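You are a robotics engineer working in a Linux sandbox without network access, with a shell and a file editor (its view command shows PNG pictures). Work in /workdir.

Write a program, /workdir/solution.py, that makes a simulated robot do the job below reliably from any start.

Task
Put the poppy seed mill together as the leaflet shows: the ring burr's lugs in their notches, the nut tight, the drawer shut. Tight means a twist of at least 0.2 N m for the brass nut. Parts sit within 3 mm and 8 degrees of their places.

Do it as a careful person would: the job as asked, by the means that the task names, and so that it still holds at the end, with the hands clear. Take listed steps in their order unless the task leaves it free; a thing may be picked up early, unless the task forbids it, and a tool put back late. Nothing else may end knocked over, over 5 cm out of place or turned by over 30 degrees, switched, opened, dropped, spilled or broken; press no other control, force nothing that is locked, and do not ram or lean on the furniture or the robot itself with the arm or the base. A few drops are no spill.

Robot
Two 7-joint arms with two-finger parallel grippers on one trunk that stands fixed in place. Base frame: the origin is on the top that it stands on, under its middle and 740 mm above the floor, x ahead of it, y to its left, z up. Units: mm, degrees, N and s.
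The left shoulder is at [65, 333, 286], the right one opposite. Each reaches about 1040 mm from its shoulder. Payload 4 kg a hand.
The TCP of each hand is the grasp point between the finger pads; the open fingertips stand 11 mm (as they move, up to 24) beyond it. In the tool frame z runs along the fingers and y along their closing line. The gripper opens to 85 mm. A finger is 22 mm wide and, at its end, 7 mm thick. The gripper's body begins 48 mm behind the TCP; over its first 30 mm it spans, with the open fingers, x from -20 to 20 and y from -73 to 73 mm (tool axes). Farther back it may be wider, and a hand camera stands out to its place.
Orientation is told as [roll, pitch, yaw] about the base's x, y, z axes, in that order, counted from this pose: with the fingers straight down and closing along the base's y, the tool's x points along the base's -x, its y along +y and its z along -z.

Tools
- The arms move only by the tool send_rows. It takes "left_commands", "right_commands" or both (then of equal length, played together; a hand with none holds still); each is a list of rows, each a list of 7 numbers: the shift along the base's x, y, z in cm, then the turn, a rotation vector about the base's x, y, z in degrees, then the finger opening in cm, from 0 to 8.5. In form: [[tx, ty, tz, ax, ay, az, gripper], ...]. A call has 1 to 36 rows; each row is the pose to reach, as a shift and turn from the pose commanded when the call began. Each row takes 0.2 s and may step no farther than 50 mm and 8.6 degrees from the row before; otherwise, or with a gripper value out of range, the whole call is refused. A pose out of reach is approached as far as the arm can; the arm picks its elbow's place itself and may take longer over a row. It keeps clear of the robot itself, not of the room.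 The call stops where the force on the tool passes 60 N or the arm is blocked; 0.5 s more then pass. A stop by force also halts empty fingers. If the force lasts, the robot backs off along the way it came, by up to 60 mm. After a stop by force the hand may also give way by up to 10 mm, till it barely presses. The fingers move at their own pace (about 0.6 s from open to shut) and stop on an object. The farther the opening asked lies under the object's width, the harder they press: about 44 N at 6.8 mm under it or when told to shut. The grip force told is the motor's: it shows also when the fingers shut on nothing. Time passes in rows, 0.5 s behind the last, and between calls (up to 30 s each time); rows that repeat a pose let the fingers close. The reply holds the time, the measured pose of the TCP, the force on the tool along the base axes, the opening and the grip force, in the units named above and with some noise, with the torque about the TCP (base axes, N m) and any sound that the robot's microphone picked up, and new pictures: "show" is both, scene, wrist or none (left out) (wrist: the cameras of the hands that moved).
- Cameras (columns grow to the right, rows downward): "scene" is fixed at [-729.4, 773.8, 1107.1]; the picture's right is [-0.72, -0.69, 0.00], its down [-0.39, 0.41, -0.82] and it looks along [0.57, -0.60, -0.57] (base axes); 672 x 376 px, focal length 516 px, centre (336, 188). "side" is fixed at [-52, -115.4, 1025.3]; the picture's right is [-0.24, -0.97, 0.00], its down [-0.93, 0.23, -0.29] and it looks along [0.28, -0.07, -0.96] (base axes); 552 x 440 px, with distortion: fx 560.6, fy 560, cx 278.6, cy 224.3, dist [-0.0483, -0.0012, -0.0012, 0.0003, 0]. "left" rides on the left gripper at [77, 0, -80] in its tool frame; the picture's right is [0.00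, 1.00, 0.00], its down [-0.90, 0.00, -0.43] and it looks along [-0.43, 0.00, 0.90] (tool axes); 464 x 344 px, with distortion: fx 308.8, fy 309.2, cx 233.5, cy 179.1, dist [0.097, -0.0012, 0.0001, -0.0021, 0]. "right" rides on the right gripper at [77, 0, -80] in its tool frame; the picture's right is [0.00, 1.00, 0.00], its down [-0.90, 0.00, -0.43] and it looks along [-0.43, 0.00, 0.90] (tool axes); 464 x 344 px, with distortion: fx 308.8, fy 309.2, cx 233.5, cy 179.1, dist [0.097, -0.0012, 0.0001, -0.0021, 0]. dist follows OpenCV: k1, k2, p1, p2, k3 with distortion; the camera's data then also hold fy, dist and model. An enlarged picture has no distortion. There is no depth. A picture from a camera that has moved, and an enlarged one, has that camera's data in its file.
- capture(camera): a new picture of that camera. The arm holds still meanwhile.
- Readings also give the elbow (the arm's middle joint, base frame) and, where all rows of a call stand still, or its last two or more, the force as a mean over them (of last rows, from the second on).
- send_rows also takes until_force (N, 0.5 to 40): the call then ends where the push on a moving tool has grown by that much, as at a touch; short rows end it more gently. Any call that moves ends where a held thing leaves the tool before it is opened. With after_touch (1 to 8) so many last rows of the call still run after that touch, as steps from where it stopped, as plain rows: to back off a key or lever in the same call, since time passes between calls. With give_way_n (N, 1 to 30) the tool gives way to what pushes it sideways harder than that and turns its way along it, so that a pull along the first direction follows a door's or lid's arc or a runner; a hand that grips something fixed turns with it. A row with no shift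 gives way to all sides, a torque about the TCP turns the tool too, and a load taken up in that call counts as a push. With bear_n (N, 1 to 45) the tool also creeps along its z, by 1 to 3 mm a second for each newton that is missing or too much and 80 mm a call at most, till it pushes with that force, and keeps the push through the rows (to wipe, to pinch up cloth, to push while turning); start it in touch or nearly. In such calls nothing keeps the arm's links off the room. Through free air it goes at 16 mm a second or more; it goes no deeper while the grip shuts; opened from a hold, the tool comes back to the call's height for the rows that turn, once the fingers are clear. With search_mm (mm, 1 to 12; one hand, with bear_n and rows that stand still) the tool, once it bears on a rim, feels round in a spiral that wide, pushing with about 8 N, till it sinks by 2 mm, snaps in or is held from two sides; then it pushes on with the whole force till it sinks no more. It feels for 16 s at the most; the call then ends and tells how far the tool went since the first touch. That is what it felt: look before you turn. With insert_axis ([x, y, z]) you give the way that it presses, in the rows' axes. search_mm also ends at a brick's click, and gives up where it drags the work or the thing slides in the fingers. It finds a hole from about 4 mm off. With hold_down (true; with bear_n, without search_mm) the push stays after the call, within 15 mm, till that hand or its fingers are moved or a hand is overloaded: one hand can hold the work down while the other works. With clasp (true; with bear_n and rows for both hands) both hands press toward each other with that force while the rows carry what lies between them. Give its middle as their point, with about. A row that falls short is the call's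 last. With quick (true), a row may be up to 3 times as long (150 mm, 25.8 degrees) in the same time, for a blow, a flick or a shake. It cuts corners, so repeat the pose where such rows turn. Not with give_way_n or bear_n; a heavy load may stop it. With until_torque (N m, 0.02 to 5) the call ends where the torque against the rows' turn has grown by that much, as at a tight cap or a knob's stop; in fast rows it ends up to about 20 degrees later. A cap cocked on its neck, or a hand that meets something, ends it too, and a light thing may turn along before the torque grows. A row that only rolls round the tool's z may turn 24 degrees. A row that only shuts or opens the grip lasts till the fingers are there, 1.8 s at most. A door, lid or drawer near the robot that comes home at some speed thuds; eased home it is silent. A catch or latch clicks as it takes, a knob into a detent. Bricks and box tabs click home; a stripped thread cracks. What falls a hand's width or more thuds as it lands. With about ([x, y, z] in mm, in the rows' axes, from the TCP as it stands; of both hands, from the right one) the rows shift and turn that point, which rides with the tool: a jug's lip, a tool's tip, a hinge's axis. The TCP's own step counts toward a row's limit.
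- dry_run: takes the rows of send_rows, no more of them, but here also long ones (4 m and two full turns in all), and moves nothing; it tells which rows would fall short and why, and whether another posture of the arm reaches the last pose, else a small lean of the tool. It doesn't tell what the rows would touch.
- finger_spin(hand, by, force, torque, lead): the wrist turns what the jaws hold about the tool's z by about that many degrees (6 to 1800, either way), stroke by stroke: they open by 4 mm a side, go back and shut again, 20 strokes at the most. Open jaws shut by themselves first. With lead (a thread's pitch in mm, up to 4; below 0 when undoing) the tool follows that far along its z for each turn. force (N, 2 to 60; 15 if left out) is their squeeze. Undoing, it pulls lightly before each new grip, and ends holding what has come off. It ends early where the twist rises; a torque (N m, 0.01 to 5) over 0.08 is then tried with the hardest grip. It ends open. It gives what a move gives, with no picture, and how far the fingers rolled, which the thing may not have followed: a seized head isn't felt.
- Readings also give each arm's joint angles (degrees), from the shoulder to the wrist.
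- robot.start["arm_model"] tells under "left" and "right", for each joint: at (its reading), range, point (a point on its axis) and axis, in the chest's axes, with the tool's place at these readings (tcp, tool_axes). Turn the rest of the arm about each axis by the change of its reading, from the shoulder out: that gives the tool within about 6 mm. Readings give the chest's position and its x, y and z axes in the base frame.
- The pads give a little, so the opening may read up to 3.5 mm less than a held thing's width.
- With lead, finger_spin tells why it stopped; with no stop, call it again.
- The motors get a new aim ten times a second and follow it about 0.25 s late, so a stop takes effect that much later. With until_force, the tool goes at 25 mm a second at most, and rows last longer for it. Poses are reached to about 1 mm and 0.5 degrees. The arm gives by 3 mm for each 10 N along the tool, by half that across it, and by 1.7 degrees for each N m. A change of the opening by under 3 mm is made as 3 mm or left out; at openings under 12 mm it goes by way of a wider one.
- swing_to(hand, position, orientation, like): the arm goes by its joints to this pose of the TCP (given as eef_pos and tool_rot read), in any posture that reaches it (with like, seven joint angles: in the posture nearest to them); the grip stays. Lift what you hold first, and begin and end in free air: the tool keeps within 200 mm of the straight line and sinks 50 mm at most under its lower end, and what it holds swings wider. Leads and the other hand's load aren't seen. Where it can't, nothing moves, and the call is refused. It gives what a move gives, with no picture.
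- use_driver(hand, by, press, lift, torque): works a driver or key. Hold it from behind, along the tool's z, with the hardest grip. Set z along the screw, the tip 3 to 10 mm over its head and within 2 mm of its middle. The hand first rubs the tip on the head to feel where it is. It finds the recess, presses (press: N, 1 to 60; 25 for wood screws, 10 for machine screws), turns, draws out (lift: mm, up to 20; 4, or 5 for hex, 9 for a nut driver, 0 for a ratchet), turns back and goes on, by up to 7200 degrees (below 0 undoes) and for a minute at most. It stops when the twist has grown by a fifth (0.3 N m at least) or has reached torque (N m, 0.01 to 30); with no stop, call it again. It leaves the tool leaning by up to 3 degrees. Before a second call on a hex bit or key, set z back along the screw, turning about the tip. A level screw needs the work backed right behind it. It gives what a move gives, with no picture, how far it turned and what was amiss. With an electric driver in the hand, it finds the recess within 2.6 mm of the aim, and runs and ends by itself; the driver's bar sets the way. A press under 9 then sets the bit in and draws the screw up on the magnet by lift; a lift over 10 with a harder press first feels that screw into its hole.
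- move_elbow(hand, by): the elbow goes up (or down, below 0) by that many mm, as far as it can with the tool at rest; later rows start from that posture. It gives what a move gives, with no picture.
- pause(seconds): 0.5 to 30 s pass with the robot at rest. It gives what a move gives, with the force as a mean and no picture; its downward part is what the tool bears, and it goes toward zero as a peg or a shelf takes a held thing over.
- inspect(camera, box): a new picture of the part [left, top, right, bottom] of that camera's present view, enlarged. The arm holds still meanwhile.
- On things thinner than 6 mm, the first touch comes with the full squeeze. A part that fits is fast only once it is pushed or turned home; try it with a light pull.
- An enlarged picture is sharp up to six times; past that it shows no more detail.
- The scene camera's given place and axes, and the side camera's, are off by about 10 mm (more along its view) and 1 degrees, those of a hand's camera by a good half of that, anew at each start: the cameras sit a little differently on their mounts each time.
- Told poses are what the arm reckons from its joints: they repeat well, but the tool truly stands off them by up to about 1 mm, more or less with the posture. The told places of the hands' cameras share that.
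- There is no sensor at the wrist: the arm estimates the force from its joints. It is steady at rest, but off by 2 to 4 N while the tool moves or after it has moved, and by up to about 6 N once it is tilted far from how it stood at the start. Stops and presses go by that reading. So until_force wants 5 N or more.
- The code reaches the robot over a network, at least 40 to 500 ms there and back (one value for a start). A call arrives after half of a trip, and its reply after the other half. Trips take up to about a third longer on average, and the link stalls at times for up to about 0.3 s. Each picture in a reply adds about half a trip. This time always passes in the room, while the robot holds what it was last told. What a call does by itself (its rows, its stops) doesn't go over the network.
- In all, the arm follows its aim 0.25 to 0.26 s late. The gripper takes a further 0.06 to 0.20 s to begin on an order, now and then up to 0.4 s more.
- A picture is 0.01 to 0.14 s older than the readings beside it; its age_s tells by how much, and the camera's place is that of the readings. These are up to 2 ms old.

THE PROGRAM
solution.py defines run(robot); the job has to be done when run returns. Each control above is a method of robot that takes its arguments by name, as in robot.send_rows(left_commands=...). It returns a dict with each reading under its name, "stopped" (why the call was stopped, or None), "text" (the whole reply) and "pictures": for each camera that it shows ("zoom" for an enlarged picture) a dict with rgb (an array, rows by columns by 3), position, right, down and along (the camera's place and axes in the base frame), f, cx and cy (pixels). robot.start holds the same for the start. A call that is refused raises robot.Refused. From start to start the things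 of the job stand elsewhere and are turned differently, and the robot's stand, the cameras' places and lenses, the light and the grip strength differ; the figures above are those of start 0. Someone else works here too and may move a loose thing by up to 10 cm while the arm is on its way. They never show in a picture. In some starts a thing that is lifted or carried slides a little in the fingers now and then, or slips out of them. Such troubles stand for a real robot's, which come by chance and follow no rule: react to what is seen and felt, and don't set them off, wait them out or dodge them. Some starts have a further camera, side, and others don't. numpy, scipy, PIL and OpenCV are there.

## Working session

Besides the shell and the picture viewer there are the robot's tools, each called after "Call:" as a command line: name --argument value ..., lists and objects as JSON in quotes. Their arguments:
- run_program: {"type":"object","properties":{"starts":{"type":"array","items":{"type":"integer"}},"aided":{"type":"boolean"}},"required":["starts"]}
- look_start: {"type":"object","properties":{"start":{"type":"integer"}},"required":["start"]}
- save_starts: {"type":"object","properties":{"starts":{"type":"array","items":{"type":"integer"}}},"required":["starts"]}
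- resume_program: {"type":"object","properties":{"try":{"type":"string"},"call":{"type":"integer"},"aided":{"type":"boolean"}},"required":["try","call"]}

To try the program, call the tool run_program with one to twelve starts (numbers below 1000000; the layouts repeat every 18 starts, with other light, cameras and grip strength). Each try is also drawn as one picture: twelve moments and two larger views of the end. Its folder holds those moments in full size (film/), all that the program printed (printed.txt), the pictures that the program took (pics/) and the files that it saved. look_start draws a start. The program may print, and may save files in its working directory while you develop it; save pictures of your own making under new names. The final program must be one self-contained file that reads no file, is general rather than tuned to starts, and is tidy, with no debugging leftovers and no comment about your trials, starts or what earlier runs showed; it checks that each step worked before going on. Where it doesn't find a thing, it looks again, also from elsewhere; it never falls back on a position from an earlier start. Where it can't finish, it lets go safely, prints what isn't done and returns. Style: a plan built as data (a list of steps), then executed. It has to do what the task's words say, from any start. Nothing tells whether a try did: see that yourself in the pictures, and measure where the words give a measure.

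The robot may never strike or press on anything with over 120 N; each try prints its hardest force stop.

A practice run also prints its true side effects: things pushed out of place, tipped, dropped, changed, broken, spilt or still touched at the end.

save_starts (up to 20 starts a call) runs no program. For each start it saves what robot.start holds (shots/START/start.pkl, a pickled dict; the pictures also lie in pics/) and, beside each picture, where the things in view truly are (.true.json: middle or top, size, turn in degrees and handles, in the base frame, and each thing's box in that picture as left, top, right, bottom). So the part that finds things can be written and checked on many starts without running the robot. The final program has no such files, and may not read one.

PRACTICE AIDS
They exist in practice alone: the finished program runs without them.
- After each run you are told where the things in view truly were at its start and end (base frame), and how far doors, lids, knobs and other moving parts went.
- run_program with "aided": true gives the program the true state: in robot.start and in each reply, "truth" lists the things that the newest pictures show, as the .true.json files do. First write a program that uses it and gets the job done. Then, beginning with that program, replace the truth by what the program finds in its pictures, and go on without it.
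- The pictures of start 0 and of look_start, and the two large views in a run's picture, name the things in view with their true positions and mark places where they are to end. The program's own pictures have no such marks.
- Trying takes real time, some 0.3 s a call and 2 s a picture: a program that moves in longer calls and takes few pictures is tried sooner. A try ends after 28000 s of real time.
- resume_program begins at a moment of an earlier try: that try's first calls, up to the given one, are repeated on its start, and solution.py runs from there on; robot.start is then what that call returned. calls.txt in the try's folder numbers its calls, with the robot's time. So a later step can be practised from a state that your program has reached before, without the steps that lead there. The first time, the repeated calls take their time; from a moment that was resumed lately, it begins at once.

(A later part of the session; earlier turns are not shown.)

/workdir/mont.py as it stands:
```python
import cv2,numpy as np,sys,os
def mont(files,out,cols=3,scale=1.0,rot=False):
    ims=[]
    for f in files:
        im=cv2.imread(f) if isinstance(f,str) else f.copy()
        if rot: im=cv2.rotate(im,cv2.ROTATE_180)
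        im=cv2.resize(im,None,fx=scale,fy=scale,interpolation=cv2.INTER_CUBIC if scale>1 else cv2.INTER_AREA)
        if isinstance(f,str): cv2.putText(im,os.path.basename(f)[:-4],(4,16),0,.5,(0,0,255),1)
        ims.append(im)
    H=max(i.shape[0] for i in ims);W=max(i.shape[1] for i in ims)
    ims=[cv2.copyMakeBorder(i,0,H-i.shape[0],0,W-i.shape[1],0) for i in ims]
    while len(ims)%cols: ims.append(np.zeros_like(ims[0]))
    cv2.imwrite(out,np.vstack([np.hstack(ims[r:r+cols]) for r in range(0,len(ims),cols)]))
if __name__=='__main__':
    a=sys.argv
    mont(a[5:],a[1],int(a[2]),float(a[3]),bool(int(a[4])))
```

Call:
run_program --starts '[444,445,446,447,448,449,450,451,452,453,454,455]'

```text
start 444: the program ran to its end; ended at 1042 s after 426 calls; force stops 0; side effects: none; picture: runs/051_start444/film.png
truly, at the start (base frame, mm): thrust washer middle [351.0, -209.0, 4.0], turned 50.0 degrees; cone burr middle [267.0, -76.0, 13.0], turned -180.0 degrees; ring burr middle [451.0, -317.0, 17.0], turned 16.0 degrees; brass funnel middle [428.0, -22.0, 20.0], turned 37.0 degrees; crank middle [272.0, -216.0, 21.0], turned 148.0 degrees; seed drawer middle [193.0, 81.0, 19.0], turned -22.0 degrees; brass nut middle [318.0, -36.0, 7.0], turned -94.0 degrees; leaflet middle [626.0, -136.0, 133.0], turned -87.0 degrees; sugar snowman middle [410.0, 175.0, 24.0], turned -90.0 degrees; gingerbread tree middle [460.0, 265.0, 50.0], turned -90.0 degrees; gingerbread tree middle [502.0, 265.0, 50.0], turned -90.0 degrees; gingerbread man middle [418.0, 265.0, 44.0], turned -90.0 degrees; gingerbread fence middle [376.0, 265.0, 29.0], turned -90.0 degrees; green gumdrop middle [275.0, 176.0, 9.0], turned -90.0 degrees
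truly, at the end (base frame, mm): thrust washer middle [420.0, -145.0, 62.0], turned 77.0 degrees; cone burr middle [420.0, -145.0, 79.0], turned -164.0 degrees; ring burr middle [419.0, -145.0, 75.0], turned -90.0 degrees; brass funnel middle [420.0, -145.0, 102.0], turned -9.0 degrees; crank middle [420.0, -183.0, 148.0], turned -91.0 degrees; seed drawer middle [400.0, -146.0, 27.0], turned -90.0 degrees; brass nut middle [420.0, -145.0, 147.0], turned -125.0 degrees; iced cake board middle [370.0, 465.0, 11.0], turned -90.0 degrees
#423 t1021 The mill is put together.

start 445: the program ran to its end; ended at 1066 s after 422 calls; force stops 0; side effects: none; picture: runs/051_start445/film.png
truly, at the start (base frame, mm): thrust washer middle [461.0, -153.0, 4.0], turned -20.0 degrees; cone burr middle [480.0, -469.0, 13.0], turned -49.0 degrees; ring burr middle [343.0, -359.0, 17.0], turned 33.0 degrees; brass funnel middle [450.0, -57.0, 20.0], turned 72.0 degrees; crank middle [140.0, -213.0, 21.0], turned -78.0 degrees; seed drawer middle [322.0, -209.0, 19.0], turned 170.0 degrees; brass nut middle [485.0, -380.0, 7.0], turned 153.0 degrees; gingerbread tree middle [502.0, 165.0, 50.0], turned -90.0 degrees; gingerbread tree middle [460.0, 165.0, 50.0], turned -90.0 degrees; sugar snowman middle [410.0, 75.0, 24.0], turned -90.0 degrees; leaflet middle [634.0, -232.0, 133.0], turned -91.0 degrees; gingerbread man middle [418.0, 165.0, 44.0], turned -90.0 degrees; biscuit rack middle [418.0, 165.0, 10.0], turned -90.0 degrees; gingerbread fence middle [376.0, 165.0, 29.0], turned -90.0 degrees; gingerbread fence middle [334.0, 165.0, 29.0], turned -90.0 degrees; green gumdrop middle [275.0, 76.0, 9.0], turned -90.0 degrees
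truly, at the end (base frame, mm): thrust washer middle [420.0, -245.0, 62.0], turned -101.0 degrees; cone burr middle [420.0, -245.0, 79.0], turned -14.0 degrees; ring burr middle [420.0, -245.0, 75.0], turned 91.0 degrees; brass funnel middle [420.0, -246.0, 102.0], turned 71.0 degrees; crank middle [420.0, -283.0, 148.0], turned -91.0 degrees; seed drawer middle [400.0, -245.0, 27.0], turned -90.0 degrees; brass nut middle [420.0, -245.0, 147.0], turned 149.0 degrees; biscuit rack middle [435.0, 605.0, 10.0], turned -90.0 degrees; iced cake board middle [370.0, 365.0, 11.0], turned -90.0 degrees
#199 t459 put the crank on the shaft's hexagon: the crank slipped out of the fingers
#419 t1046 The mill is put together.

start 446: the program ran to its end; ended at 1008 s after 409 calls; force stops 0; side effects: none; picture: runs/051_start446/film.png
truly, at the start (base frame, mm): thrust washer middle [316.0, -19.0, 4.0], turned -18.0 degrees; cone burr middle [483.0, -340.0, 13.0], turned -96.0 degrees; ring burr middle [206.0, -324.0, 17.0], turned 73.0 degrees; brass funnel middle [435.0, 29.0, 20.0], turned -17.0 degrees; crank middle [311.0, -223.0, 21.0], turned 1.0 degrees; seed drawer middle [203.0, -85.0, 19.0], turned -173.0 degrees; brass nut middle [317.0, -121.0, 7.0], turned -146.0 degrees; leaflet middle [638.0, -193.0, 133.0], turned -90.0 degrees; sugar snowman middle [410.0, 125.0, 24.0], turned -90.0 degrees; gingerbread tree middle [502.0, 215.0, 50.0], turned -90.0 degrees; gingerbread tree middle [460.0, 215.0, 50.0], turned -90.0 degrees; gingerbread man middle [418.0, 215.0, 44.0], turned -90.0 degrees; biscuit rack middle [418.0, 215.0, 10.0], turned -90.0 degrees; gingerbread fence middle [376.0, 215.0, 29.0], turned -90.0 degrees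; gingerbread fence middle [334.0, 215.0, 29.0], turned -90.0 degrees; green gumdrop middle [275.0, 126.0, 9.0], turned -90.0 degrees
truly, at the end (base frame, mm): thrust washer middle [420.0, -195.0, 62.0], turned -33.0 degrees; cone burr middle [420.0, -195.0, 79.0], turned -91.0 degrees; ring burr middle [421.0, -195.0, 75.0], turned 91.0 degrees; brass funnel middle [420.0, -196.0, 102.0], turned -32.0 degrees; crank middle [420.0, -233.0, 148.0], turned -91.0 degrees; seed drawer middle [400.0, -195.0, 27.0], turned -90.0 degrees; brass nut middle [420.0, -195.0, 147.0], turned -174.0 degrees; gingerbread wall middle [414.0, 655.0, 40.0], turned -90.0 degrees; gingerbread roof middle [265.0, 622.0, 10.0], turned -90.0 degrees; biscuit rack middle [435.0, 655.0, 10.0], turned -90.0 degrees; iced cake board middle [370.0, 415.0, 11.0], turned -90.0 degrees
#406 t987 The mill is put together.

start 447: the program ran to its end; ended at 1321 s after 562 calls; force stops 0; side effects: none; picture: runs/051_start447/film.png
truly, at the start (base frame, mm): thrust washer middle [461.0, -27.0, 4.0], turned 102.0 degrees; cone burr middle [232.0, -347.0, 13.0], turned 164.0 degrees; ring burr middle [451.0, -310.0, 17.0], turned 118.0 degrees; brass funnel middle [342.0, 77.0, 20.0], turned -76.0 degrees; crank middle [240.0, -253.0, 21.0], turned 26.0 degrees; seed drawer middle [179.0, -70.0, 19.0], turned -153.0 degrees; brass nut middle [371.0, -262.0, 7.0], turned -131.0 degrees; leaflet middle [610.0, -180.0, 133.0], turned -88.0 degrees; sugar snowman middle [410.0, 175.0, 24.0], turned -90.0 degrees; gingerbread tree middle [502.0, 265.0, 50.0], turned -90.0 degrees; gingerbread tree middle [460.0, 265.0, 50.0], turned -90.0 degrees; gingerbread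 man middle [418.0, 265.0, 44.0], turned -90.0 degrees
truly, at the end (base frame, mm): thrust washer middle [421.0, -145.0, 62.0], turned 62.0 degrees; cone burr middle [420.0, -145.0, 79.0], turned -180.0 degrees; ring burr middle [420.0, -144.0, 75.0], turned 89.0 degrees; brass funnel middle [420.0, -144.0, 102.0], turned -106.0 degrees; crank middle [420.0, -183.0, 148.0], turned -91.0 degrees; seed drawer middle [400.0, -145.0, 27.0], turned -90.0 degrees; brass nut middle [420.0, -145.0, 147.0], turned -145.0 degrees; iced cake board middle [370.0, 465.0, 11.0], turned -90.0 degrees
#139 t260 put the thrust washer on the shaft: the thrust washer does not go in
#204 t397 put the cone burr on the shaft: the left arm was stopped: stopped in row 4 (left hand): the held thing left the tool; the commanded pose is now the measured one
#343 t717 put the crank on the shaft's hexagon: the left arm was stopped: stopped in row 12 (left hand): the held thing left the tool; the commanded pose is now the measured one
#559 t1303 The mill is put together.

start 448: the program ran to its end; ended at 1081 s after 420 calls; force stops 0; side effects: none; picture: runs/051_start448/film.png
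truly, at the start (base frame, mm): thrust washer middle [346.0, -80.0, 4.0], turned 53.0 degrees; cone burr middle [218.0, -165.0, 13.0], turned 4.0 degrees; ring burr middle [225.0, -320.0, 17.0], turned 31.0 degrees; brass funnel middle [368.0, 17.0, 20.0], turned 9.0 degrees; crank middle [303.0, -133.0, 21.0], turned -169.0 degrees; seed drawer middle [181.0, 23.0, 19.0], turned 12.0 degrees; brass nut middle [380.0, -312.0, 7.0], turned 144.0 degrees; leaflet middle [612.0, -162.0, 133.0], turned -89.0 degrees; sugar snowman middle [410.0, 175.0, 24.0], turned -90.0 degrees; gingerbread tree middle [460.0, 265.0, 50.0], turned -90.0 degrees; gingerbread tree middle [502.0, 265.0, 50.0], turned -90.0 degrees; gingerbread man middle [418.0, 265.0, 44.0], turned -90.0 degrees
truly, at the end (base frame, mm): thrust washer middle [421.0, -145.0, 62.0], turned 77.0 degrees; cone burr middle [420.0, -145.0, 79.0], turned 14.0 degrees; ring burr middle [420.0, -145.0, 75.0], turned 91.0 degrees; brass funnel middle [420.0, -146.0, 102.0], turned 9.0 degrees; crank middle [420.0, -183.0, 148.0], turned -91.0 degrees; seed drawer middle [400.0, -145.0, 27.0], turned -90.0 degrees; brass nut middle [420.0, -145.0, 147.0], turned 141.0 degrees; iced cake board middle [370.0, 465.0, 11.0], turned -90.0 degrees
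#126 t312 set the ring burr's lugs in their notches: the fingers shut on something else than the ring burr
#417 t1061 The mill is put together.

start 449: the program ran to its end; ended at 1128 s after 468 calls; force stops 0; side effects: none; picture: runs/051_start449/film.png
truly, at the start (base frame, mm): thrust washer middle [197.0, -199.0, 4.0], turned 140.0 degrees; cone burr middle [103.0, -149.0, 13.0], turned -80.0 degrees; ring burr middle [342.0, -281.0, 17.0], turned 128.0 degrees; brass funnel middle [260.0, 7.0, 20.0], turned -52.0 degrees; crank middle [204.0, -144.0, 21.0], turned 177.0 degrees; seed drawer middle [110.0, 15.0, 19.0], turned 164.0 degrees; brass nut middle [233.0, -352.0, 7.0], turned -111.0 degrees; leaflet middle [535.0, -155.0, 133.0], turned -88.0 degrees; gingerbread tree middle [402.0, 265.0, 50.0], turned -90.0 degrees; sugar snowman middle [310.0, 175.0, 24.0], turned -90.0 degrees; gingerbread tree middle [360.0, 265.0, 50.0], turned -90.0 degrees
truly, at the end (base frame, mm): thrust washer middle [320.0, -145.0, 62.0], turned 162.0 degrees; cone burr middle [320.0, -145.0, 79.0], turned -44.0 degrees; ring burr middle [320.0, -145.0, 75.0], turned 91.0 degrees; brass funnel middle [320.0, -146.0, 102.0], turned -80.0 degrees; crank middle [319.0, -183.0, 148.0], turned -92.0 degrees; seed drawer middle [300.0, -145.0, 27.0], turned -90.0 degrees; brass nut middle [320.0, -145.0, 147.0], turned -129.0 degrees; leaflet middle [534.0, 465.0, 133.0], turned -90.0 degrees; iced cake board middle [270.0, 465.0, 11.0], turned -90.0 degrees
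#167 t349 set the funnel on the ring burr: the fingers shut on something else than the brass funnel
#405 t970 put the drawer in its opening: the seed drawer has slid in the fingers
#465 t1109 The mill is put together.

start 450: the program ran to its end; ended at 1252 s after 476 calls; force stops 0; side effects: none; picture: runs/051_start450/film.png
truly, at the start (base frame, mm): thrust washer middle [379.0, -335.0, 4.0], turned -123.0 degrees; cone burr middle [280.0, -238.0, 13.0], turned -98.0 degrees; ring burr middle [193.0, -147.0, 17.0], turned -103.0 degrees; brass funnel middle [252.0, 70.0, 20.0], turned 27.0 degrees; crank middle [192.0, -341.0, 21.0], turned -68.0 degrees; seed drawer middle [126.0, 41.0, 19.0], turned -173.0 degrees; brass nut middle [221.0, -59.0, 7.0], turned 55.0 degrees; leaflet middle [537.0, -134.0, 133.0], turned -90.0 degrees
truly, at the end (base frame, mm): thrust washer middle [320.0, -145.0, 62.0], turned -112.0 degrees; cone burr middle [320.0, -145.0, 79.0], turned -86.0 degrees; ring burr middle [320.0, -145.0, 75.0], turned -89.0 degrees; brass funnel middle [321.0, -144.0, 102.0], turned -19.0 degrees; crank middle [319.0, -183.0, 148.0], turned -92.0 degrees; seed drawer middle [300.0, -146.0, 27.0], turned -90.0 degrees; brass nut middle [320.0, -145.0, 147.0], turned 26.0 degrees; leaflet middle [534.0, 465.0, 133.0], turned -90.0 degrees; iced cake board middle [270.0, 465.0, 11.0], turned -90.0 degrees
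#85 t220 put the cone burr on the shaft: the cone burr stood elsewhere
#91 t232 put the cone burr on the shaft: the cone burr stood elsewhere
#207 t472 put the crank on the shaft's hexagon: it found no way there; nothing moved
#214 t516 put the crank on the shaft's hexagon: it found no way there; nothing moved
#220 t557 put the crank on the shaft's hexagon: it found no way there; nothing moved
#227 t590 put the crank on the shaft's hexagon: it found no way there; nothing moved
#233 t633 put the crank on the shaft's hexagon: it found no way there; nothing moved
#468 t1232 The mill is put together.

start 451: the program ran to its end; ended at 1019 s after 390 calls; force stops 0; side effects: none; picture: runs/051_start451/film.png
truly, at the start (base frame, mm): thrust washer middle [323.0, -366.0, 4.0], turned -26.0 degrees; cone burr middle [353.0, -312.0, 13.0], turned 93.0 degrees; ring burr middle [271.0, -165.0, 17.0], turned 0.0 degrees; brass funnel middle [448.0, 78.0, 20.0], turned 79.0 degrees; crank middle [151.0, -161.0, 21.0], turned -136.0 degrees; seed drawer middle [245.0, 3.0, 19.0], turned -23.0 degrees; brass nut middle [412.0, -249.0, 7.0], turned 21.0 degrees; leaflet middle [634.0, -179.0, 133.0], turned -90.0 degrees; sugar snowman middle [410.0, 175.0, 24.0], turned -90.0 degrees
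truly, at the end (base frame, mm): thrust washer middle [420.0, -145.0, 62.0], turned -11.0 degrees; cone burr middle [420.0, -145.0, 79.0], turned 111.0 degrees; ring burr middle [420.0, -145.0, 75.0], turned 91.0 degrees; brass funnel middle [420.0, -145.0, 102.0], turned 65.0 degrees; crank middle [419.0, -183.0, 148.0], turned -91.0 degrees; seed drawer middle [400.0, -144.0, 27.0], turned -90.0 degrees; brass nut middle [420.0, -145.0, 147.0], turned 53.0 degrees; iced cake board middle [370.0, 465.0, 11.0], turned -90.0 degrees
#387 t999 The mill is put together.

start 452: the program ran to its end; ended at 1219 s after 511 calls; force stops 0; side effects: none; picture: runs/051_start452/film.png
truly, at the start (base frame, mm): thrust washer middle [281.0, -293.0, 4.0], turned -115.0 degrees; cone burr middle [315.0, -144.0, 13.0], turned 155.0 degrees; ring burr middle [177.0, -185.0, 17.0], turned -178.0 degrees; brass funnel middle [414.0, 43.0, 20.0], turned -31.0 degrees; crank middle [404.0, -291.0, 21.0], turned 126.0 degrees; seed drawer middle [136.0, -24.0, 19.0], turned 63.0 degrees; brass nut middle [298.0, -54.0, 7.0], turned 84.0 degrees; leaflet middle [631.0, -113.0, 133.0], turned -91.0 degrees; sugar snowman middle [410.0, 175.0, 24.0], turned -90.0 degrees
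truly, at the end (base frame, mm): thrust washer middle [420.0, -145.0, 62.0], turned -95.0 degrees; cone burr middle [420.0, -145.0, 79.0], turned 173.0 degrees; ring burr middle [420.0, -145.0, 75.0], turned -90.0 degrees; brass funnel middle [420.0, -146.0, 102.0], turned -28.0 degrees; crank middle [419.0, -183.0, 148.0], turned -91.0 degrees; seed drawer middle [400.0, -145.0, 27.0], turned -90.0 degrees; brass nut middle [420.0, -145.0, 147.0], turned 48.0 degrees; gingerbread wall middle [414.0, 705.0, 40.0], turned -90.0 degrees; gingerbread roof middle [265.0, 672.0, 10.0], turned -90.0 degrees; iced cake board middle [370.0, 465.0, 11.0], turned -90.0 degrees; biscuit rack middle [435.0, 705.0, 10.0], turned -90.0 degrees
#444 t1035 put the drawer in its opening: the seed drawer does not go in
#508 t1198 The mill is put together.

start 453: the program ran to its end; ended at 1018 s after 411 calls; force stops 0; side effects: none; picture: runs/051_start453/film.png
truly, at the start (base frame, mm): thrust washer middle [160.0, -401.0, 4.0], turned 147.0 degrees; cone burr middle [381.0, -421.0, 13.0], turned 156.0 degrees; ring burr middle [425.0, -338.0, 17.0], turned 103.0 degrees; brass funnel middle [388.0, -17.0, 20.0], turned -112.0 degrees; crank middle [231.0, -243.0, 21.0], turned -12.0 degrees; seed drawer middle [225.0, -13.0, 19.0], turned -120.0 degrees; brass nut middle [214.0, -326.0, 7.0], turned 131.0 degrees; leaflet middle [581.0, -223.0, 133.0], turned -88.0 degrees; sugar snowman middle [360.0, 125.0, 24.0], turned -90.0 degrees; gingerbread tree middle [452.0, 215.0, 50.0], turned -90.0 degrees; gingerbread tree middle [410.0, 215.0, 50.0], turned -90.0 degrees; gingerbread man middle [368.0, 215.0, 44.0], turned -90.0 degrees
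truly, at the end (base frame, mm): thrust washer middle [370.0, -195.0, 62.0], turned -166.0 degrees; cone burr middle [370.0, -195.0, 79.0], turned -154.0 degrees; ring burr middle [370.0, -194.0, 75.0], turned 91.0 degrees; brass funnel middle [370.0, -195.0, 102.0], turned -159.0 degrees; crank middle [370.0, -233.0, 148.0], turned -91.0 degrees; seed drawer middle [350.0, -196.0, 27.0], turned -90.0 degrees; brass nut middle [370.0, -195.0, 147.0], turned 124.0 degrees; iced cake board middle [320.0, 415.0, 11.0], turned -90.0 degrees; leaflet middle [584.0, 415.0, 133.0], turned -90.0 degrees
#408 t997 The mill is put together.

start 454: the program ran to its end; ended at 958 s after 424 calls; force stops 0; side effects: none; picture: runs/051_start454/film.png
truly, at the start (base frame, mm): thrust washer middle [205.0, -295.0, 4.0], turned -94.0 degrees; cone burr middle [214.0, -231.0, 13.0], turned 33.0 degrees; ring burr middle [345.0, -289.0, 17.0], turned 102.0 degrees; brass funnel middle [316.0, 23.0, 20.0], turned 62.0 degrees; crank middle [26.0, -121.0, 21.0], turned 139.0 degrees; seed drawer middle [123.0, 47.0, 19.0], turned -20.0 degrees; brass nut middle [193.0, -343.0, 7.0], turned 73.0 degrees; leaflet middle [532.0, -163.0, 133.0], turned -91.0 degrees; sugar snowman middle [310.0, 175.0, 24.0], turned -90.0 degrees
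truly, at the end (base frame, mm): thrust washer middle [320.0, -145.0, 62.0], turned -89.0 degrees; cone burr middle [320.0, -145.0, 79.0], turned 44.0 degrees; ring burr middle [320.0, -145.0, 75.0], turned 91.0 degrees; brass funnel middle [320.0, -145.0, 102.0], turned 33.0 degrees; crank middle [319.0, -183.0, 148.0], turned -91.0 degrees; seed drawer middle [300.0, -144.0, 27.0], turned -90.0 degrees; brass nut middle [320.0, -145.0, 147.0], turned 60.0 degrees; leaflet middle [534.0, 465.0, 133.0], turned -90.0 degrees; iced cake board middle [270.0, 465.0, 11.0], turned -90.0 degrees; biscuit rack middle [335.0, 705.0, 10.0], turned -90.0 degrees; gingerbread roof middle [165.0, 672.0, 10.0], turned -90.0 degrees
#421 t941 The mill is put together.

start 455: the program ran to its end; ended at 1059 s after 438 calls; force stops 0; side effects: none; picture: runs/051_start455/film.png
truly, at the start (base frame, mm): thrust washer middle [361.0, -215.0, 4.0], turned 128.0 degrees; cone burr middle [282.0, -344.0, 13.0], turned 54.0 degrees; ring burr middle [175.0, -310.0, 17.0], turned -162.0 degrees; brass funnel middle [316.0, 83.0, 20.0], turned -90.0 degrees; crank middle [447.0, -303.0, 21.0], turned -138.0 degrees; seed drawer middle [161.0, -63.0, 19.0], turned -161.0 degrees; brass nut middle [495.0, -177.0, 7.0], turned 133.0 degrees; leaflet middle [630.0, -69.0, 133.0], turned -91.0 degrees
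truly, at the end (base frame, mm): thrust washer middle [419.0, -145.0, 62.0], turned 149.0 degrees; cone burr middle [420.0, -145.0, 79.0], turned 67.0 degrees; ring burr middle [419.0, -144.0, 75.0], turned -89.0 degrees; brass funnel middle [420.0, -145.0, 102.0], turned -101.0 degrees; crank middle [419.0, -183.0, 148.0], turned -92.0 degrees; seed drawer middle [400.0, -144.0, 27.0], turned -90.0 degrees; brass nut middle [420.0, -145.0, 147.0], turned 66.0 degrees; iced cake board middle [370.0, 465.0, 11.0], turned -90.0 degrees
#435 t1039 The mill is put together.
```

```bash
cd /workdir; grep -E "^(take|!!|==|set down|  taken)" runs/051_start450/log.txt | sed -n 12,60p | cut -c1-200; echo; grep -E "^(take|!!|==|set down|  taken)" runs/049_start432/log.txt | grep -A18 "put the crank on" | head -24| cut -c1-200; grep -l "no way there" runs/*/printed.txt
```

```text
take #87 t226 cone burr left cost 0.8 lean 0
!! #91 t232 put the cone burr on the shaft: the cone burr stood elsewhere
take #93 t238 cone burr left cost 0.6 lean 12
  taken #106 t266 w 38.5 39.6 in hand [0.6, 0.6, -0.1, 0.1, -0.1, 0.1]
== #138 t301 set the ring burr's lugs in their notches cpu 73
take #138 t301 ring burr left cost 0.6 lean 12
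  taken #152 t333 w 56.9 39.4 in hand [-0.8, 0.2, -0.0, 0.1, 0.2, -0.0]
== #170 t359 set the funnel on the ring burr cpu 86
take #170 t359 brass funnel left cost 0.1 lean 29
  taken #183 t381 w 4.7 38.0 in hand [1.4, 0.5, 0.2, 0.1, 0.3, 0.0]
== #203 t410 put the crank on the shaft's hexagon cpu 119
take #206 t440 crank left cost 3.5 lean 0
!! #207 t472 put the crank on the shaft's hexagon: it found no way there; nothing moved
take #212 t476 crank left cost 4.7 lean 0
!! #214 t516 put the crank on the shaft's hexagon: it found no way there; nothing moved
take #219 t528 crank left cost 5.5 lean 0
!! #220 t557 put the crank on the shaft's hexagon: it found no way there; nothing moved
take #225 t561 crank left cost 6.7 lean 0
!! #227 t590 put the crank on the shaft's hexagon: it found no way there; nothing moved
take #232 t601 crank left cost 7.5 lean 0
!! #233 t633 put the crank on the shaft's hexagon: it found no way there; nothing moved
take #238 t637 crank left cost 7.7 lean 12
  taken #251 t691 w 20.9 40.0 in hand [3.0, -1.4, 0.5, 0.1, -0.2, -7.5]
== #268 t719 put the nut on the thread cpu 323
take #268 t719 brass nut left cost 0.0 lean 0
  taken #281 t738 w 26.3 39.6 in hand [2.2, 0.7, -0.1, -0.1, 0.4, -0.2]
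== #300 t760 screw the nut tight cpu 328
== #415 t1112 put the drawer in its opening cpu 331
take #415 t1112 seed drawer right cost 4.0 lean 25
  taken #431 t1148 w 7.9 39.8 in hand [-0.5, -0.1, -0.5, -0.1, 0.1, 0.4]
== #451 t1176 push the drawer shut cpu 345
!! #468 t1232 The mill is put together.

== #189 t408 put the crank on the shaft's hexagon cpu 99
take #192 t433 crank left cost 3.6 lean 0
!! #193 t458 put the crank on the shaft's hexagon: it found no way there; nothing moved
take #198 t463 crank left cost 5.5 lean 0
!! #199 t490 put the crank on the shaft's hexagon: it found no way there; nothing moved
take #204 t495 crank left cost 5.6 lean 0
!! #205 t521 put the crank on the shaft's hexagon: it found no way there; nothing moved
take #210 t526 crank left cost 7.5 lean 0
!! #211 t558 put the crank on the shaft's hexagon: it found no way there; nothing moved
take #216 t563 crank left cost 7.6 lean 0
!! #217 t595 put the crank on the shaft's hexagon: it found no way there; nothing moved
take #222 t600 crank left cost 7.7 lean 12
  taken #233 t648 w 21.1 33.8 in hand [1.8, -1.5, -0.3, 0.3, 0.1, -9.4]
== #252 t674 put the nut on the thread cpu 309
take #252 t674 brass nut left cost 0.0 lean 0
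  taken #265 t704 w 26.4 34.2 in hand [0.2, -0.3, -0.2, -0.1, -0.1, -0.0]
== #284 t739 screw the nut tight cpu 315
== #383 t1071 put the drawer in its opening cpu 317
take #383 t1071 seed drawer right cost 4.0 lean 25
  taken #399 t1108 w 8.0 33.9 in hand [-0.9, 0.6, 0.2, 0.2, -0.1, 0.1]
== #419 t1140 push the drawer shut cpu 329
!! #436 t1198 The mill is put together.
runs/013_start7/printed.txt
runs/014_start7/printed.txt
runs/023_start7/printed.txt
runs/049_start432/printed.txt
runs/050_start432/printed.txt
runs/051_start450/printed.txt
```

```bash
cd /workdir && grep -n -E "does not go in|something else" -B22 runs/051_start447/log.txt | cut -c1-190 | head -70; grep -n -E "something else" -B8 runs/051_start448/log.txt runs/051_start449/log.txt| cut -c1-220
```

```text
58-    #110 send_rows stopped in row 5 (left hand): the force on the tool changed by as much as was asked
59-  feel #110 t233 left [-0.9, -0.1, -38.5] part [0.1, -0.5, 125.6, 0.0, -0.2, 15.2] F [1.6, 3.1, 1.1]
60-  feel #111 t234 left [0.1, 0.6, 0.4] part [-0.3, -0.0, 131.7, -0.3, 0.0, 14.8] F [4.9, 1.7, -3.1]
61-  slide 030_l thrust washer [-1.7, 0.2, -0.0, 0.0, 0.0, -0.0] 0.71 w 21.1
62-  mill 031_l [0.4, -0.2, 0.2, 0.0, 0.0, -0.1]
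63-    #117 send_rows stopped in row 5 (left hand): the force on the tool changed by as much as was asked
64-  feel #117 t239 left [0.3, -0.4, -38.5] part [-0.2, 1.1, 125.7, -0.1, 0.1, 14.9] F [1.9, 1.2, 0.3]
65-  feel #118 t240 left [0.5, -0.2, -0.1] part [0.1, -0.8, 132.3, 0.4, 0.1, 15.0] F [2.0, 1.6, -1.2]
66-  slide 032_l thrust washer [-1.5, 0.1, 0.0, 0.0, 0.0, -0.0] 0.7 w 21.1
67-  mill 033_l [0.2, -0.4, 0.4, 0.0, 0.0, -0.1]
68-    #124 send_rows stopped in row 5 (left hand): the force on the tool changed by as much as was asked
69-  feel #124 t245 left [-0.4, -0.3, -38.3] part [0.8, -1.0, 125.6, 0.1, -0.0, 15.1] F [-0.2, 2.2, 1.1]
70-  feel #125 t246 left [-0.0, 0.6, 0.4] part [0.3, -1.0, 131.9, -0.2, -0.3, 18.7] F [0.7, 3.1, -1.4]
71-  slide 034_l thrust washer [-1.4, -0.0, 0.0, -0.0, -0.0, -0.0] 0.73 w 21.1
72-  mill 035_l [0.0, -0.3, 0.3, 0.0, 0.0, -0.1]
73-    #131 send_rows stopped in row 5 (left hand): the force on the tool changed by as much as was asked
74-  feel #131 t252 left [0.2, 0.8, -38.3] part [-0.1, -1.1, 125.6, 0.0, -0.1, 19.1] F [0.4, 1.9, 1.4]
75-  feel #132 t253 left [0.1, -0.4, -0.3] part [-0.1, 0.0, 132.6, -0.1, -0.1, 10.6] F [-0.5, 0.2, -1.7]
76-  slide 036_l thrust washer [-1.6, -0.0, 0.0, -0.0, -0.0, -0.0] 0.71 w 21.1
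77-  mill 037_l [0.2, -0.4, 0.1, 0.0, 0.0, -0.1]
78-    #138 send_rows stopped in row 6 (left hand): the force on the tool changed by as much as was asked
79-  feel #138 t258 left [-0.4, 0.5, -38.4] part [0.7, -0.8, 125.5, 0.0, -0.4, 11.2] F [-0.3, 1.4, 1.0]
80:!! #139 t260 put the thrust washer on the shaft: the thrust washer does not go in
runs/051_start448/log.txt-56-  mill 027_l [0.3, -0.2, -0.2, 0.0, 0.0, -0.1]
runs/051_start448/log.txt-57-  along 027_l cone burr [0.9, 0.1, 66.9, -1.2, -0.8, -0.1] 0.8
runs/051_start448/log.txt-58-== #113 t281 set the ring burr's lugs in their notches cpu 70
runs/051_start448/log.txt-59-take #113 t281 ring burr left cost 0.8 lean 12
runs/051_start448/log.txt-60-  detect 028_l ring burr ([224.2, -319.2, -0.0, 31.2], 0.75)
runs/051_start448/log.txt-61-  detect 028_l crank None
runs/051_start448/log.txt-62-  detect 028_l brass nut None
runs/051_start448/log.txt-63-  detect 029_l ring burr ([224.4, -319.4, 0.0, 31.3], 0.76)
runs/051_start448/log.txt:64:!! #126 t312 set the ring burr's lugs in their notches: the fingers shut on something else than the ring burr
--
runs/051_start449/log.txt-74-  mill 036_l [-0.1, -0.1, -0.0, 0.0, 0.0, -0.0]
runs/051_start449/log.txt-75-  along 036_l ring burr [0.4, -0.0, 58.8, 0.1, -1.5, -96.0] 0.91
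runs/051_start449/log.txt-76-== #154 t324 set the funnel on the ring burr cpu 74
runs/051_start449/log.txt-77-take #154 t324 brass funnel left cost 0.1 lean 29
runs/051_start449/log.txt-78-  detect 037_l seed drawer None
runs/051_start449/log.txt-79-  detect 037_l brass funnel ([259.6, 7.2, -0.0, 0.0], 0.87)
runs/051_start449/log.txt-80-  detect 037_l crank None
runs/051_start449/log.txt-81-  detect 038_l brass funnel ([259.6, 7.2, -0.1, 0.0], 0.88)
runs/051_start449/log.txt:82:!! #167 t349 set the funnel on the ring burr: the fingers shut on something else than the brass funnel
```

```bash
cd /workdir && sed -n 22,58p runs/051_start447/log.txt | cut -c1-200; sed -n 80,110p runs/051_start447/log.txt | cut -c1-200; sed -n 64,80p runs/051_start448/log.txt | cut -c1-200;  sed -n 82,96p runs/051_start449/log.txt | cut -c1-200
```

```text
  detect 013_l brass funnel None
  detect 013_l thrust washer ([460.3, -27.3, 0.0, 0.0], 0.94)
  detect 014_l thrust washer ([460.4, -27.2, 0.0, 0.0], 0.98)
  push 015_l thrust washer [0.1, 0.1, 0.0] 0.86
  slide 016_l thrust washer [0.3, -0.2, -0.0, -0.0, 0.0, 0.0] 0.76 w 21.5
  taken #65 t191 w 21.5 39.0 in hand [-0.3, -0.4, 0.8, -0.1, 0.0, -0.0]
  slide 017_l thrust washer [-1.6, -0.1, -0.0, -0.0, -0.0, -0.0] 0.74 w 21.1
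  feel #68 t195 left [0.3, -0.0, 0.5] part [-0.4, 0.0, 163.5, 0.0, 0.1, 15.1] F [1.0, 1.1, 0.9]
  feel #70 t198 left [-0.4, -0.7, -0.0] part [0.3, 0.7, 132.0, 0.0, 0.1, 15.1] F [1.5, 0.5, 0.4]
  slide 018_l thrust washer [-1.5, -0.2, 0.0, -0.0, -0.0, -0.0] 0.72 w 21.1
  mill 019_l [0.2, -0.3, 0.1, 0.0, 0.0, -0.1]
    #76 send_rows stopped in row 5 (left hand): the force on the tool changed by as much as was asked
  feel #76 t203 left [-0.0, 0.7, -38.4] part [0.2, -1.0, 125.5, 0.0, 0.1, 15.1] F [0.1, 1.8, 2.0]
  feel #77 t204 left [0.5, -0.4, -0.2] part [-0.2, 0.1, 132.3, 0.0, -0.0, 14.6] F [0.6, 1.8, -1.7]
  slide 020_l thrust washer [-1.6, 0.3, 0.0, 0.0, 0.0, -0.0] 0.74 w 21.1
  mill 021_l [0.3, -0.2, 0.2, 0.0, 0.0, -0.1]
    #82 send_rows stopped in row 5 (left hand): the force on the tool changed by as much as was asked
  feel #82 t208 left [-0.4, 0.5, -38.5] part [0.8, -0.7, 125.7, -0.2, -0.1, 15.1] F [1.6, 1.0, 0.5]
  feel #83 t209 left [0.3, -0.8, 0.6] part [-0.1, 0.8, 131.6, 0.5, 0.1, 16.5] F [0.1, 0.5, -1.1]
  slide 022_l thrust washer [-1.4, 0.0, -0.0, -0.0, -0.0, -0.0] 0.75 w 21.1
  mill 023_l [0.2, -0.4, 0.3, 0.0, 0.0, -0.1]
    #89 send_rows stopped in row 5 (left hand): the force on the tool changed by as much as was asked
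  feel #89 t214 left [-0.2, 0.7, -38.4] part [0.4, -1.1, 125.7, 0.0, -0.0, 16.9] F [0.9, 1.9, 1.6]
  feel #90 t215 left [0.3, -0.3, 0.2] part [-0.1, -0.1, 132.1, -0.1, -0.1, 13.2] F [1.4, 0.8, -2.2]
  slide 024_l thrust washer [-1.4, -0.1, 0.0, -0.0, -0.0, -0.0] 0.75 w 21.1
  mill 025_l [0.2, -0.3, 0.2, 0.0, 0.0, -0.0]
    #96 send_rows stopped in row 6 (left hand): the force on the tool changed by as much as was asked
  feel #96 t221 left [-0.4, 0.9, -38.5] part [0.6, -1.3, 125.7, -0.1, -0.0, 13.0] F [0.0, 1.2, 0.6]
  feel #97 t222 left [0.6, -0.9, 1.2] part [0.6, 0.9, 131.0, 0.2, 0.1, 15.2] F [-0.6, 0.6, -1.8]
  slide 026_l thrust washer [-0.1, -0.2, -1.0, -0.0, 13.7, 0.0] 0.52 w 21.1
  mill 027_l [0.2, -0.3, 0.2, 0.0, 0.0, -0.0]
    #103 send_rows stopped in row 5 (left hand): the force on the tool changed by as much as was asked
  feel #103 t227 left [-0.0, 0.0, -41.0] part [1.3, -0.0, 128.2, 0.0, -0.1, 15.0] F [-1.3, 0.8, 1.1]
  feel #104 t228 left [-0.3, -0.3, 0.1] part [-0.6, -0.3, 132.1, -0.2, 0.3, 15.0] F [1.1, 1.3, -2.0]
  slide 028_l thrust washer [-1.5, 0.4, -0.0, -0.0, -0.0, -0.0] 0.78 w 21.1
  mill 029_l [0.1, -0.3, 0.1, 0.0, 0.0, -0.1]
    #110 send_rows stopped in row 5 (left hand): the force on the tool changed by as much as was asked
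!! #139 t260 put the thrust washer on the shaft: the thrust washer does not go in
    #141 send_rows stopped in row 10 (left hand): the force on the tool changed by as much as was asked
  feel #141 t266 left [0.6, 0.2, -3.5] part [-124.7, 104.9, -0.5, 0.2, -0.4, -0.3] F [-0.4, 0.6, 1.0]
set down #143 t268 48
  mill 038_l [0.1, -0.4, 0.2, 0.0, 0.0, 0.0]
  along 038_l thrust washer [-0.1, -0.0, 56.4, -0.1, 0.2, 0.0] 0.0
  detect 039_l thrust washer ([293.4, -39.4, 0.0, 0.0], 0.99)
  tipped 039_l thrust washer None
take #155 t293 thrust washer left cost 0.0 lean 0
  detect 040_l seed drawer None
  detect 040_l brass funnel None
  detect 040_l crank None
  detect 040_l thrust washer ([293.9, -39.6, 0.0, 0.0], 0.96)
  detect 041_l thrust washer ([293.9, -39.8, 0.0, 0.0], 0.98)
  push 042_l thrust washer [0.1, -0.2, -0.0] 0.87
  slide 043_l thrust washer [-0.5, -0.2, 0.0, -0.0, -0.0, -0.0] 0.82 w 22.9
  taken #169 t333 w 22.9 39.0 in hand [1.3, -0.9, -0.6, -0.2, -0.2, 0.2]
  slide 044_l thrust washer [0.1, 0.3, -0.0, -0.0, -0.0, -0.0] 0.72 w 22.9
  feel #172 t338 left [0.3, -0.7, -0.5] part [-0.3, 0.7, 164.5, -0.2, 0.0, -14.7] F [0.2, 0.9, 0.6]
  feel #176 t343 left [0.3, -0.0, 0.3] part [-0.3, 0.0, 131.7, -0.1, 0.0, -14.7] F [1.0, 0.2, 1.5]
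  slide 045_l thrust washer [-0.1, 0.1, 0.0, 0.0, 0.0, -0.0] 0.75 w 22.9
  mill 046_l [0.2, -0.3, 0.2, 0.0, 0.0, -0.0]
  feel #182 t350 left [-0.0, 0.0, 0.5] part [0.2, -0.1, 86.7, 0.5, 0.1, -15.1] F [1.2, 0.5, 1.4]
  mill 047_l [-0.1, -0.4, 0.0, 0.0, 0.0, -0.0]
  along 047_l thrust washer [0.3, -0.2, 58.7, -1.0, -0.2, -0.0] 0.86
== #189 t371 put the cone burr on the shaft cpu 82
take #189 t371 cone burr left cost 0.7 lean 12
  detect 048_l ring burr None
  detect 048_l crank ([204.3, -269.3, -0.0, 25.9], 0.72)
  detect 048_l cone burr ([231.9, -346.6, -0.0, 0.0], 0.92)
  detect 048_l brass nut None
!! #126 t312 set the ring burr's lugs in their notches: the fingers shut on something else than the ring burr
  mill 030_l [0.1, 0.2, -0.6, 0.0, 0.0, -0.0]
  along 030_l ring burr [0.2, 0.5, 57.4, 0.2, -0.3, 90.0] 0.09
  detect 031_l ring burr ([279.1, -366.2, -0.0, 36.2], 0.79)
take #138 t341 ring burr left cost 2.5 lean 12
  detect 032_l crank None
  detect 032_l brass nut ([379.7, -311.2, 0.0, 0.0], 0.86)
  detect 032_l ring burr ([279.0, -366.6, 0.0, 36.3], 0.75)
  detect 033_l ring burr ([278.8, -367.0, 0.0, 36.6], 0.78)
  push 034_l ring burr [-0.6, -1.0, -1.0] 0.75
  slide 035_l ring burr [0.1, 0.0, -0.0, -0.0, 0.0, 0.2] 0.76 w 57.2
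  taken #152 t369 w 57.2 22.0 in hand [-0.9, -1.0, -0.3, -0.4, 0.2, -1.3]
  slide 036_l ring burr [0.2, 0.3, -0.0, 0.1, 0.0, -0.0] 0.71 w 57.2
  feel #155 t375 left [-0.8, -0.3, 1.2] part [0.8, 0.2, 162.8, -0.0, 0.2, 89.9] F [0.1, 0.4, -2.2]
  feel #159 t382 left [0.1, 0.6, 0.3] part [-0.0, -0.7, 83.7, -0.0, 0.2, 89.9] F [-0.1, 0.4, -2.0]
  slide 037_l ring burr [0.3, 0.0, 0.0, 0.0, -0.0, 0.0] 0.77 w 57.2
  mill 038_l [0.2, -0.5, -0.1, 0.0, 0.0, 0.0]
!! #167 t349 set the funnel on the ring burr: the fingers shut on something else than the brass funnel
  mill 039_l [0.1, -0.2, -0.1, 0.0, 0.0, -0.0]
  along 039_l brass funnel [-0.0, 0.2, 79.8, 0.6, 0.8, -0.0] 0.0
  detect 040_l brass funnel ([310.6, 16.7, -0.1, 0.0], 0.95)
  tipped 040_l brass funnel None
take #178 t385 brass funnel left cost 0.1 lean 29
  detect 041_l seed drawer None
  detect 041_l crank None
  detect 041_l brass funnel ([310.4, 16.6, -0.0, 0.0], 0.87)
  detect 042_l brass funnel ([310.4, 16.8, -0.1, 0.0], 0.87)
  push 043_l brass funnel [0.8, -0.7, 0.0] 0.83
  slide 044_l brass funnel [-0.1, 0.1, 0.0, -0.1, -0.0, -0.3] 0.85 w 4.7
  taken #192 t419 w 4.7 36.3 in hand [1.1, -0.1, -0.4, 0.7, -0.1, 0.0]
  slide 045_l brass funnel [0.3, 0.7, 0.0, -0.3, -0.0, -0.2] 0.72 w 4.7
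  feel #195 t424 left [-0.2, -0.4, 0.5] part [0.4, 0.3, 163.6, 0.0, 0.2, 179.9] F [-0.5, 1.4, -0.3]
```

```bash
cd /workdir && grep -n "does not go in" -B75 runs/051_start452/log.txt | grep -v "stopped in row" | cut -c1-200 | head -90
```

```text
125-  push 060_r brass nut [0.8, 0.0, 0.0] 0.91
126-  slide 061_r brass nut [-0.6, -0.1, 0.0, 0.0, -0.0, 0.0] 0.9 w 26.4
127-  taken #249 t597 w 26.4 33.4 in hand [1.3, -0.1, 0.5, -0.4, -0.2, 0.2]
128-  slide 062_r brass nut [0.2, -0.6, -0.0, 0.0, -0.0, 0.0] 0.88 w 26.4
129-  feel #252 t602 left [-0.1, 0.4, 0.3] part [0.1, -0.4, 163.7, -0.0, 0.1, -60.1] F [-0.6, 0.4, 1.1]
130-  feel #256 t606 left [-0.1, 0.2, -0.5] part [0.1, -0.2, 158.5, -0.0, 0.1, -60.1] F [1.7, -0.5, 0.7]
131-  slide 063_r brass nut [-0.6, -0.2, -0.0, 0.0, -0.0, 0.0] 0.88 w 26.4
132-  mill 064_r [-0.1, -0.4, 0.2, 0.0, 0.0, 0.0]
134-  feel #262 t612 left [-1.2, 0.1, -2.9] part [1.2, -0.6, 146.0, 0.2, -0.5, -60.1] F [3.3, -2.4, 1.5]
135-  mill 065_r [0.1, -0.4, 0.0, 0.0, 0.0, -0.0]
136-  along 065_r brass nut [0.5, -0.0, 147.1, -0.3, -0.5, -0.0] 0.77
137-== #268 t620 screw the nut tight cpu 164
138-  roll #277 t640 False J [60.0, -84.3]
139-  roll #286 t671 False J [58.9, -85.3]
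140-  roll #295 t700 False J [59.1, -85.2]
141-  roll #304 t729 False J [59.1, -84.9]
142-  roll #313 t759 False J [58.4, -84.9]
143-  roll #322 t788 False J [59.0, -85.2]
144-  roll #331 t818 False J [58.3, -85.6]
145-  roll #340 t847 False J [58.6, -85.8]
146-  roll #349 t875 False J [58.7, -84.6]
147-    #356 finger_spin fingers rolled: 12.0 | strokes: 2 | stopped: the twist at the wrist rose to the torque asked for
148-    #363 finger_spin fingers rolled: 11.0 | strokes: 2 | stopped: the twist at the wrist rose to the torque asked for
149-  mill 066_r [0.1, -0.4, -0.0, 0.0, 0.0, -0.1]
150-  along 066_r brass nut [0.4, -0.0, 140.9, 0.0, 0.1, -0.1] 0.75
151-== #367 t937 put the drawer in its opening cpu 166
152-take #367 t937 seed drawer left cost 1.6 lean 12
153-  detect 067_l seed drawer ([163.3, -38.2, 0.0, 153.3], 0.93)
154-  detect 068_l seed drawer ([163.1, -38.0, 0.0, 153.3], 0.93)
155-  push 069_l seed drawer [0.1, 0.2, -0.2] 0.87
156-  slide 070_l seed drawer [0.0, 0.2, 0.0, -0.0, -0.0, -0.0] 0.88 w 58.0
157-  taken #382 t969 w 58.0 33.8 in hand [-0.6, 0.6, -0.1, 0.1, 0.1, -0.3]
158-  slide 071_l seed drawer [0.0, -0.8, -0.0, -0.0, 0.0, 0.2] 0.65 w 58.0
159-  feel #386 t979 left [-0.3, -0.5, 0.1] part [-151.8, 0.6, 9.4, 0.2, 0.1, -0.1] F [-2.6, -0.6, -0.2]
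160-  feel #390 t983 left [-0.9, 0.4, 0.6] part [-144.0, -0.5, 8.8, -0.1, -0.3, -0.2] F [-1.6, 0.1, -1.0]
161-  slide 072_l seed drawer [0.1, -0.9, -0.0, -0.0, 0.0, 0.1] 0.66 w 58.0
162-  mill 073_l [0.0, 0.0, 0.0, 0.0, 0.0, -0.0]
164-  feel #394 t987 left [23.2, -0.5, 0.8] part [-137.3, 0.6, 8.7, 0.1, 0.1, 0.0] F [-1.7, 0.1, -1.5]
165-  feel #395 t988 left [0.4, 0.1, -1.2] part [-145.4, 0.0, 12.2, 0.1, 0.0, -0.1] F [1.6, -0.6, -0.3]
166-  slide 074_l seed drawer [0.8, -0.5, 0.0, 0.0, 0.0, -0.2] 0.89 w 58.0
167-  mill 075_l [0.0, 0.0, 0.0, 0.0, 0.0, -0.0]
169-  feel #401 t993 left [23.9, 0.4, -0.3] part [-137.9, -0.2, 11.4, 0.1, 0.1, -0.2] F [-1.8, -1.0, -0.3]
170-  feel #402 t994 left [-0.3, -0.4, -0.1] part [-144.7, 0.4, 8.2, 0.0, 0.1, 0.2] F [0.0, -1.0, -0.8]
171-  slide 076_l seed drawer [-0.1, -1.1, -0.0, 0.0, 0.0, -0.1] 0.71 w 58.0
172-  mill 077_l [0.0, 0.0, 0.0, 0.0, 0.0, -0.0]
174-  feel #408 t1000 left [26.7, -0.2, 0.1] part [-141.1, 0.6, 8.1, 0.3, 0.6, -0.2] F [-0.6, -1.6, -0.6]
175-  feel #409 t1001 left [0.0, 0.5, -0.1] part [-144.7, 0.5, 9.4, -0.0, -0.6, 0.3] F [1.2, -1.1, -0.9]
176-  slide 078_l seed drawer [0.2, -0.9, -0.0, -0.0, -0.0, -0.1] 0.77 w 58.0
177-  mill 079_l [0.0, 0.0, 0.0, 0.0, 0.0, -0.0]
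179-  feel #415 t1006 left [23.4, 0.2, 0.5] part [-137.4, 1.1, 9.1, 0.2, 0.1, 0.1] F [-0.2, 0.1, -2.1]
180-  feel #416 t1008 left [-0.6, -0.3, -0.4] part [-144.3, -1.0, 9.9, -0.2, -0.2, -0.0] F [2.0, 0.5, -0.5]
181-  slide 080_l seed drawer [0.2, -1.0, -0.0, 0.0, 0.0, -0.2] 0.68 w 58.0
182-  mill 081_l [0.0, 0.0, 0.0, 0.0, 0.0, -0.0]
184-  feel #422 t1013 left [22.9, 0.0, 0.5] part [-137.0, -1.1, 9.1, 0.1, 0.2, -0.1] F [-1.7, 0.3, -0.9]
185-  feel #423 t1015 left [-0.1, 0.2, -0.8] part [-144.9, 0.9, 12.3, -0.3, -0.1, -0.1] F [0.9, -0.6, -0.8]
186-  slide 082_l seed drawer [0.1, -0.8, -0.0, 0.0, 0.0, -0.1] 0.65 w 58.0
187-  mill 083_l [0.0, 0.0, 0.0, 0.0, 0.0, -0.0]
189-  feel #429 t1020 left [23.2, -0.1, 0.2] part [-137.1, 1.3, 11.2, -0.2, -0.1, -0.2] F [-2.2, -1.0, -0.1]
190-  feel #430 t1021 left [-0.3, -0.0, 0.0] part [-144.9, -1.1, 11.6, 0.3, 0.3, 0.3] F [1.0, -0.8, -1.4]
191-  slide 084_l seed drawer [0.1, -0.9, 0.0, 0.0, 0.0, -0.1] 0.68 w 58.0
192-  mill 085_l [0.0, 0.0, 0.0, 0.0, 0.0, -0.0]
194-  feel #436 t1027 left [23.3, 0.3, 0.8] part [-137.5, -1.5, 10.8, -0.2, 0.4, -0.2] F [-2.1, -1.8, -1.9]
195-  feel #437 t1028 left [-0.0, -0.3, -0.7] part [-144.7, 0.2, 7.0, -0.0, -0.4, 0.2] F [1.5, -1.5, -0.5]
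196-  slide 086_l seed drawer [0.1, -1.0, -0.0, -0.0, -0.0, -0.0] 0.75 w 58.0
197-  mill 087_l [0.0, 0.0, 0.0, 0.0, 0.0, -0.0]
199-  feel #443 t1034 left [27.2, 0.0, 0.6] part [-141.4, 0.2, 6.0, 0.2, 0.3, -0.2] F [-2.3, 0.4, -0.3]
200:!! #444 t1035 put the drawer in its opening: the seed drawer does not go in
```

```bash
cd /workdir && python3 fits.py 051_start452 3 1.0 070 071 072 074 076 078 >/dev/null; sed -n 200,230p runs/051_start452/log.txt | grep -v "stopped in row" | cut -c1-180
```

```text
!! #444 t1035 put the drawer in its opening: the seed drawer does not go in
  feel #446 t1040 left [-0.5, 0.4, -4.0] part [-225.5, 105.2, -0.0, 0.1, 0.0, 29.8] F [-0.3, -1.5, 0.2]
set down #448 t1043 48
  mill 088_l [0.3, -0.2, 0.1, 0.0, 0.0, 0.0]
  along 088_l seed drawer [-46.8, -0.3, 8.8, -0.0, -8.4, 0.1] 0.0
  detect 089_l seed drawer ([193.1, -40.8, 0.0, 30.7], 0.95)
take #460 t1072 seed drawer left cost 0.8 lean 12
  detect 090_l seed drawer ([193.8, -41.3, -0.0, 30.7], 0.94)
  detect 091_l seed drawer ([193.6, -41.2, -0.0, 30.7], 0.94)
  push 092_l seed drawer [0.6, -1.2, 0.0] 0.9
  slide 093_l seed drawer [0.1, -0.0, -0.0, 0.0, 0.0, -0.0] 0.89 w 58.0
  taken #474 t1106 w 58.0 33.4 in hand [0.2, -1.0, -0.8, -0.6, 0.0, 0.0]
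  slide 094_l seed drawer [0.2, 0.4, 0.0, 0.0, -0.0, 0.0] 0.91 w 58.0
  feel #477 t1111 left [-0.4, -0.3, 0.2] part [-151.7, 0.3, 9.3, -0.2, 0.1, -0.2] F [0.1, -1.1, -0.7]
  feel #481 t1115 left [0.2, -0.0, -0.4] part [-145.2, -0.2, 9.9, -0.2, 0.0, 0.3] F [-2.3, 1.1, -1.8]
  slide 095_l seed drawer [0.1, 0.4, 0.0, 0.0, -0.0, 0.0] 0.91 w 58.0
  mill 096_l [0.0, 0.0, 0.0, 0.0, 0.0, -0.0]
  feel #487 t1122 left [0.5, 0.6, -0.1] part [-114.6, -0.8, 9.6, -0.1, 0.1, 0.2] F [-0.7, -0.3, -0.8]
  mill 097_l [0.4, -0.0, 0.1, 0.0, 0.0, -0.0]
  along 097_l seed drawer [-113.8, -0.5, 0.8, 0.1, -7.1, 0.3] 0.9
== #494 t1142 push the drawer shut cpu 202
  mill 098_l [0.2, -0.3, 0.1, 0.0, 0.0, -0.0]
  along 098_l seed drawer [-49.7, -0.4, 8.0, 0.1, -1.6, 0.0] 0.85
!! #508 t1198 The mill is put together.
end #511 t1218 cpu 209
```

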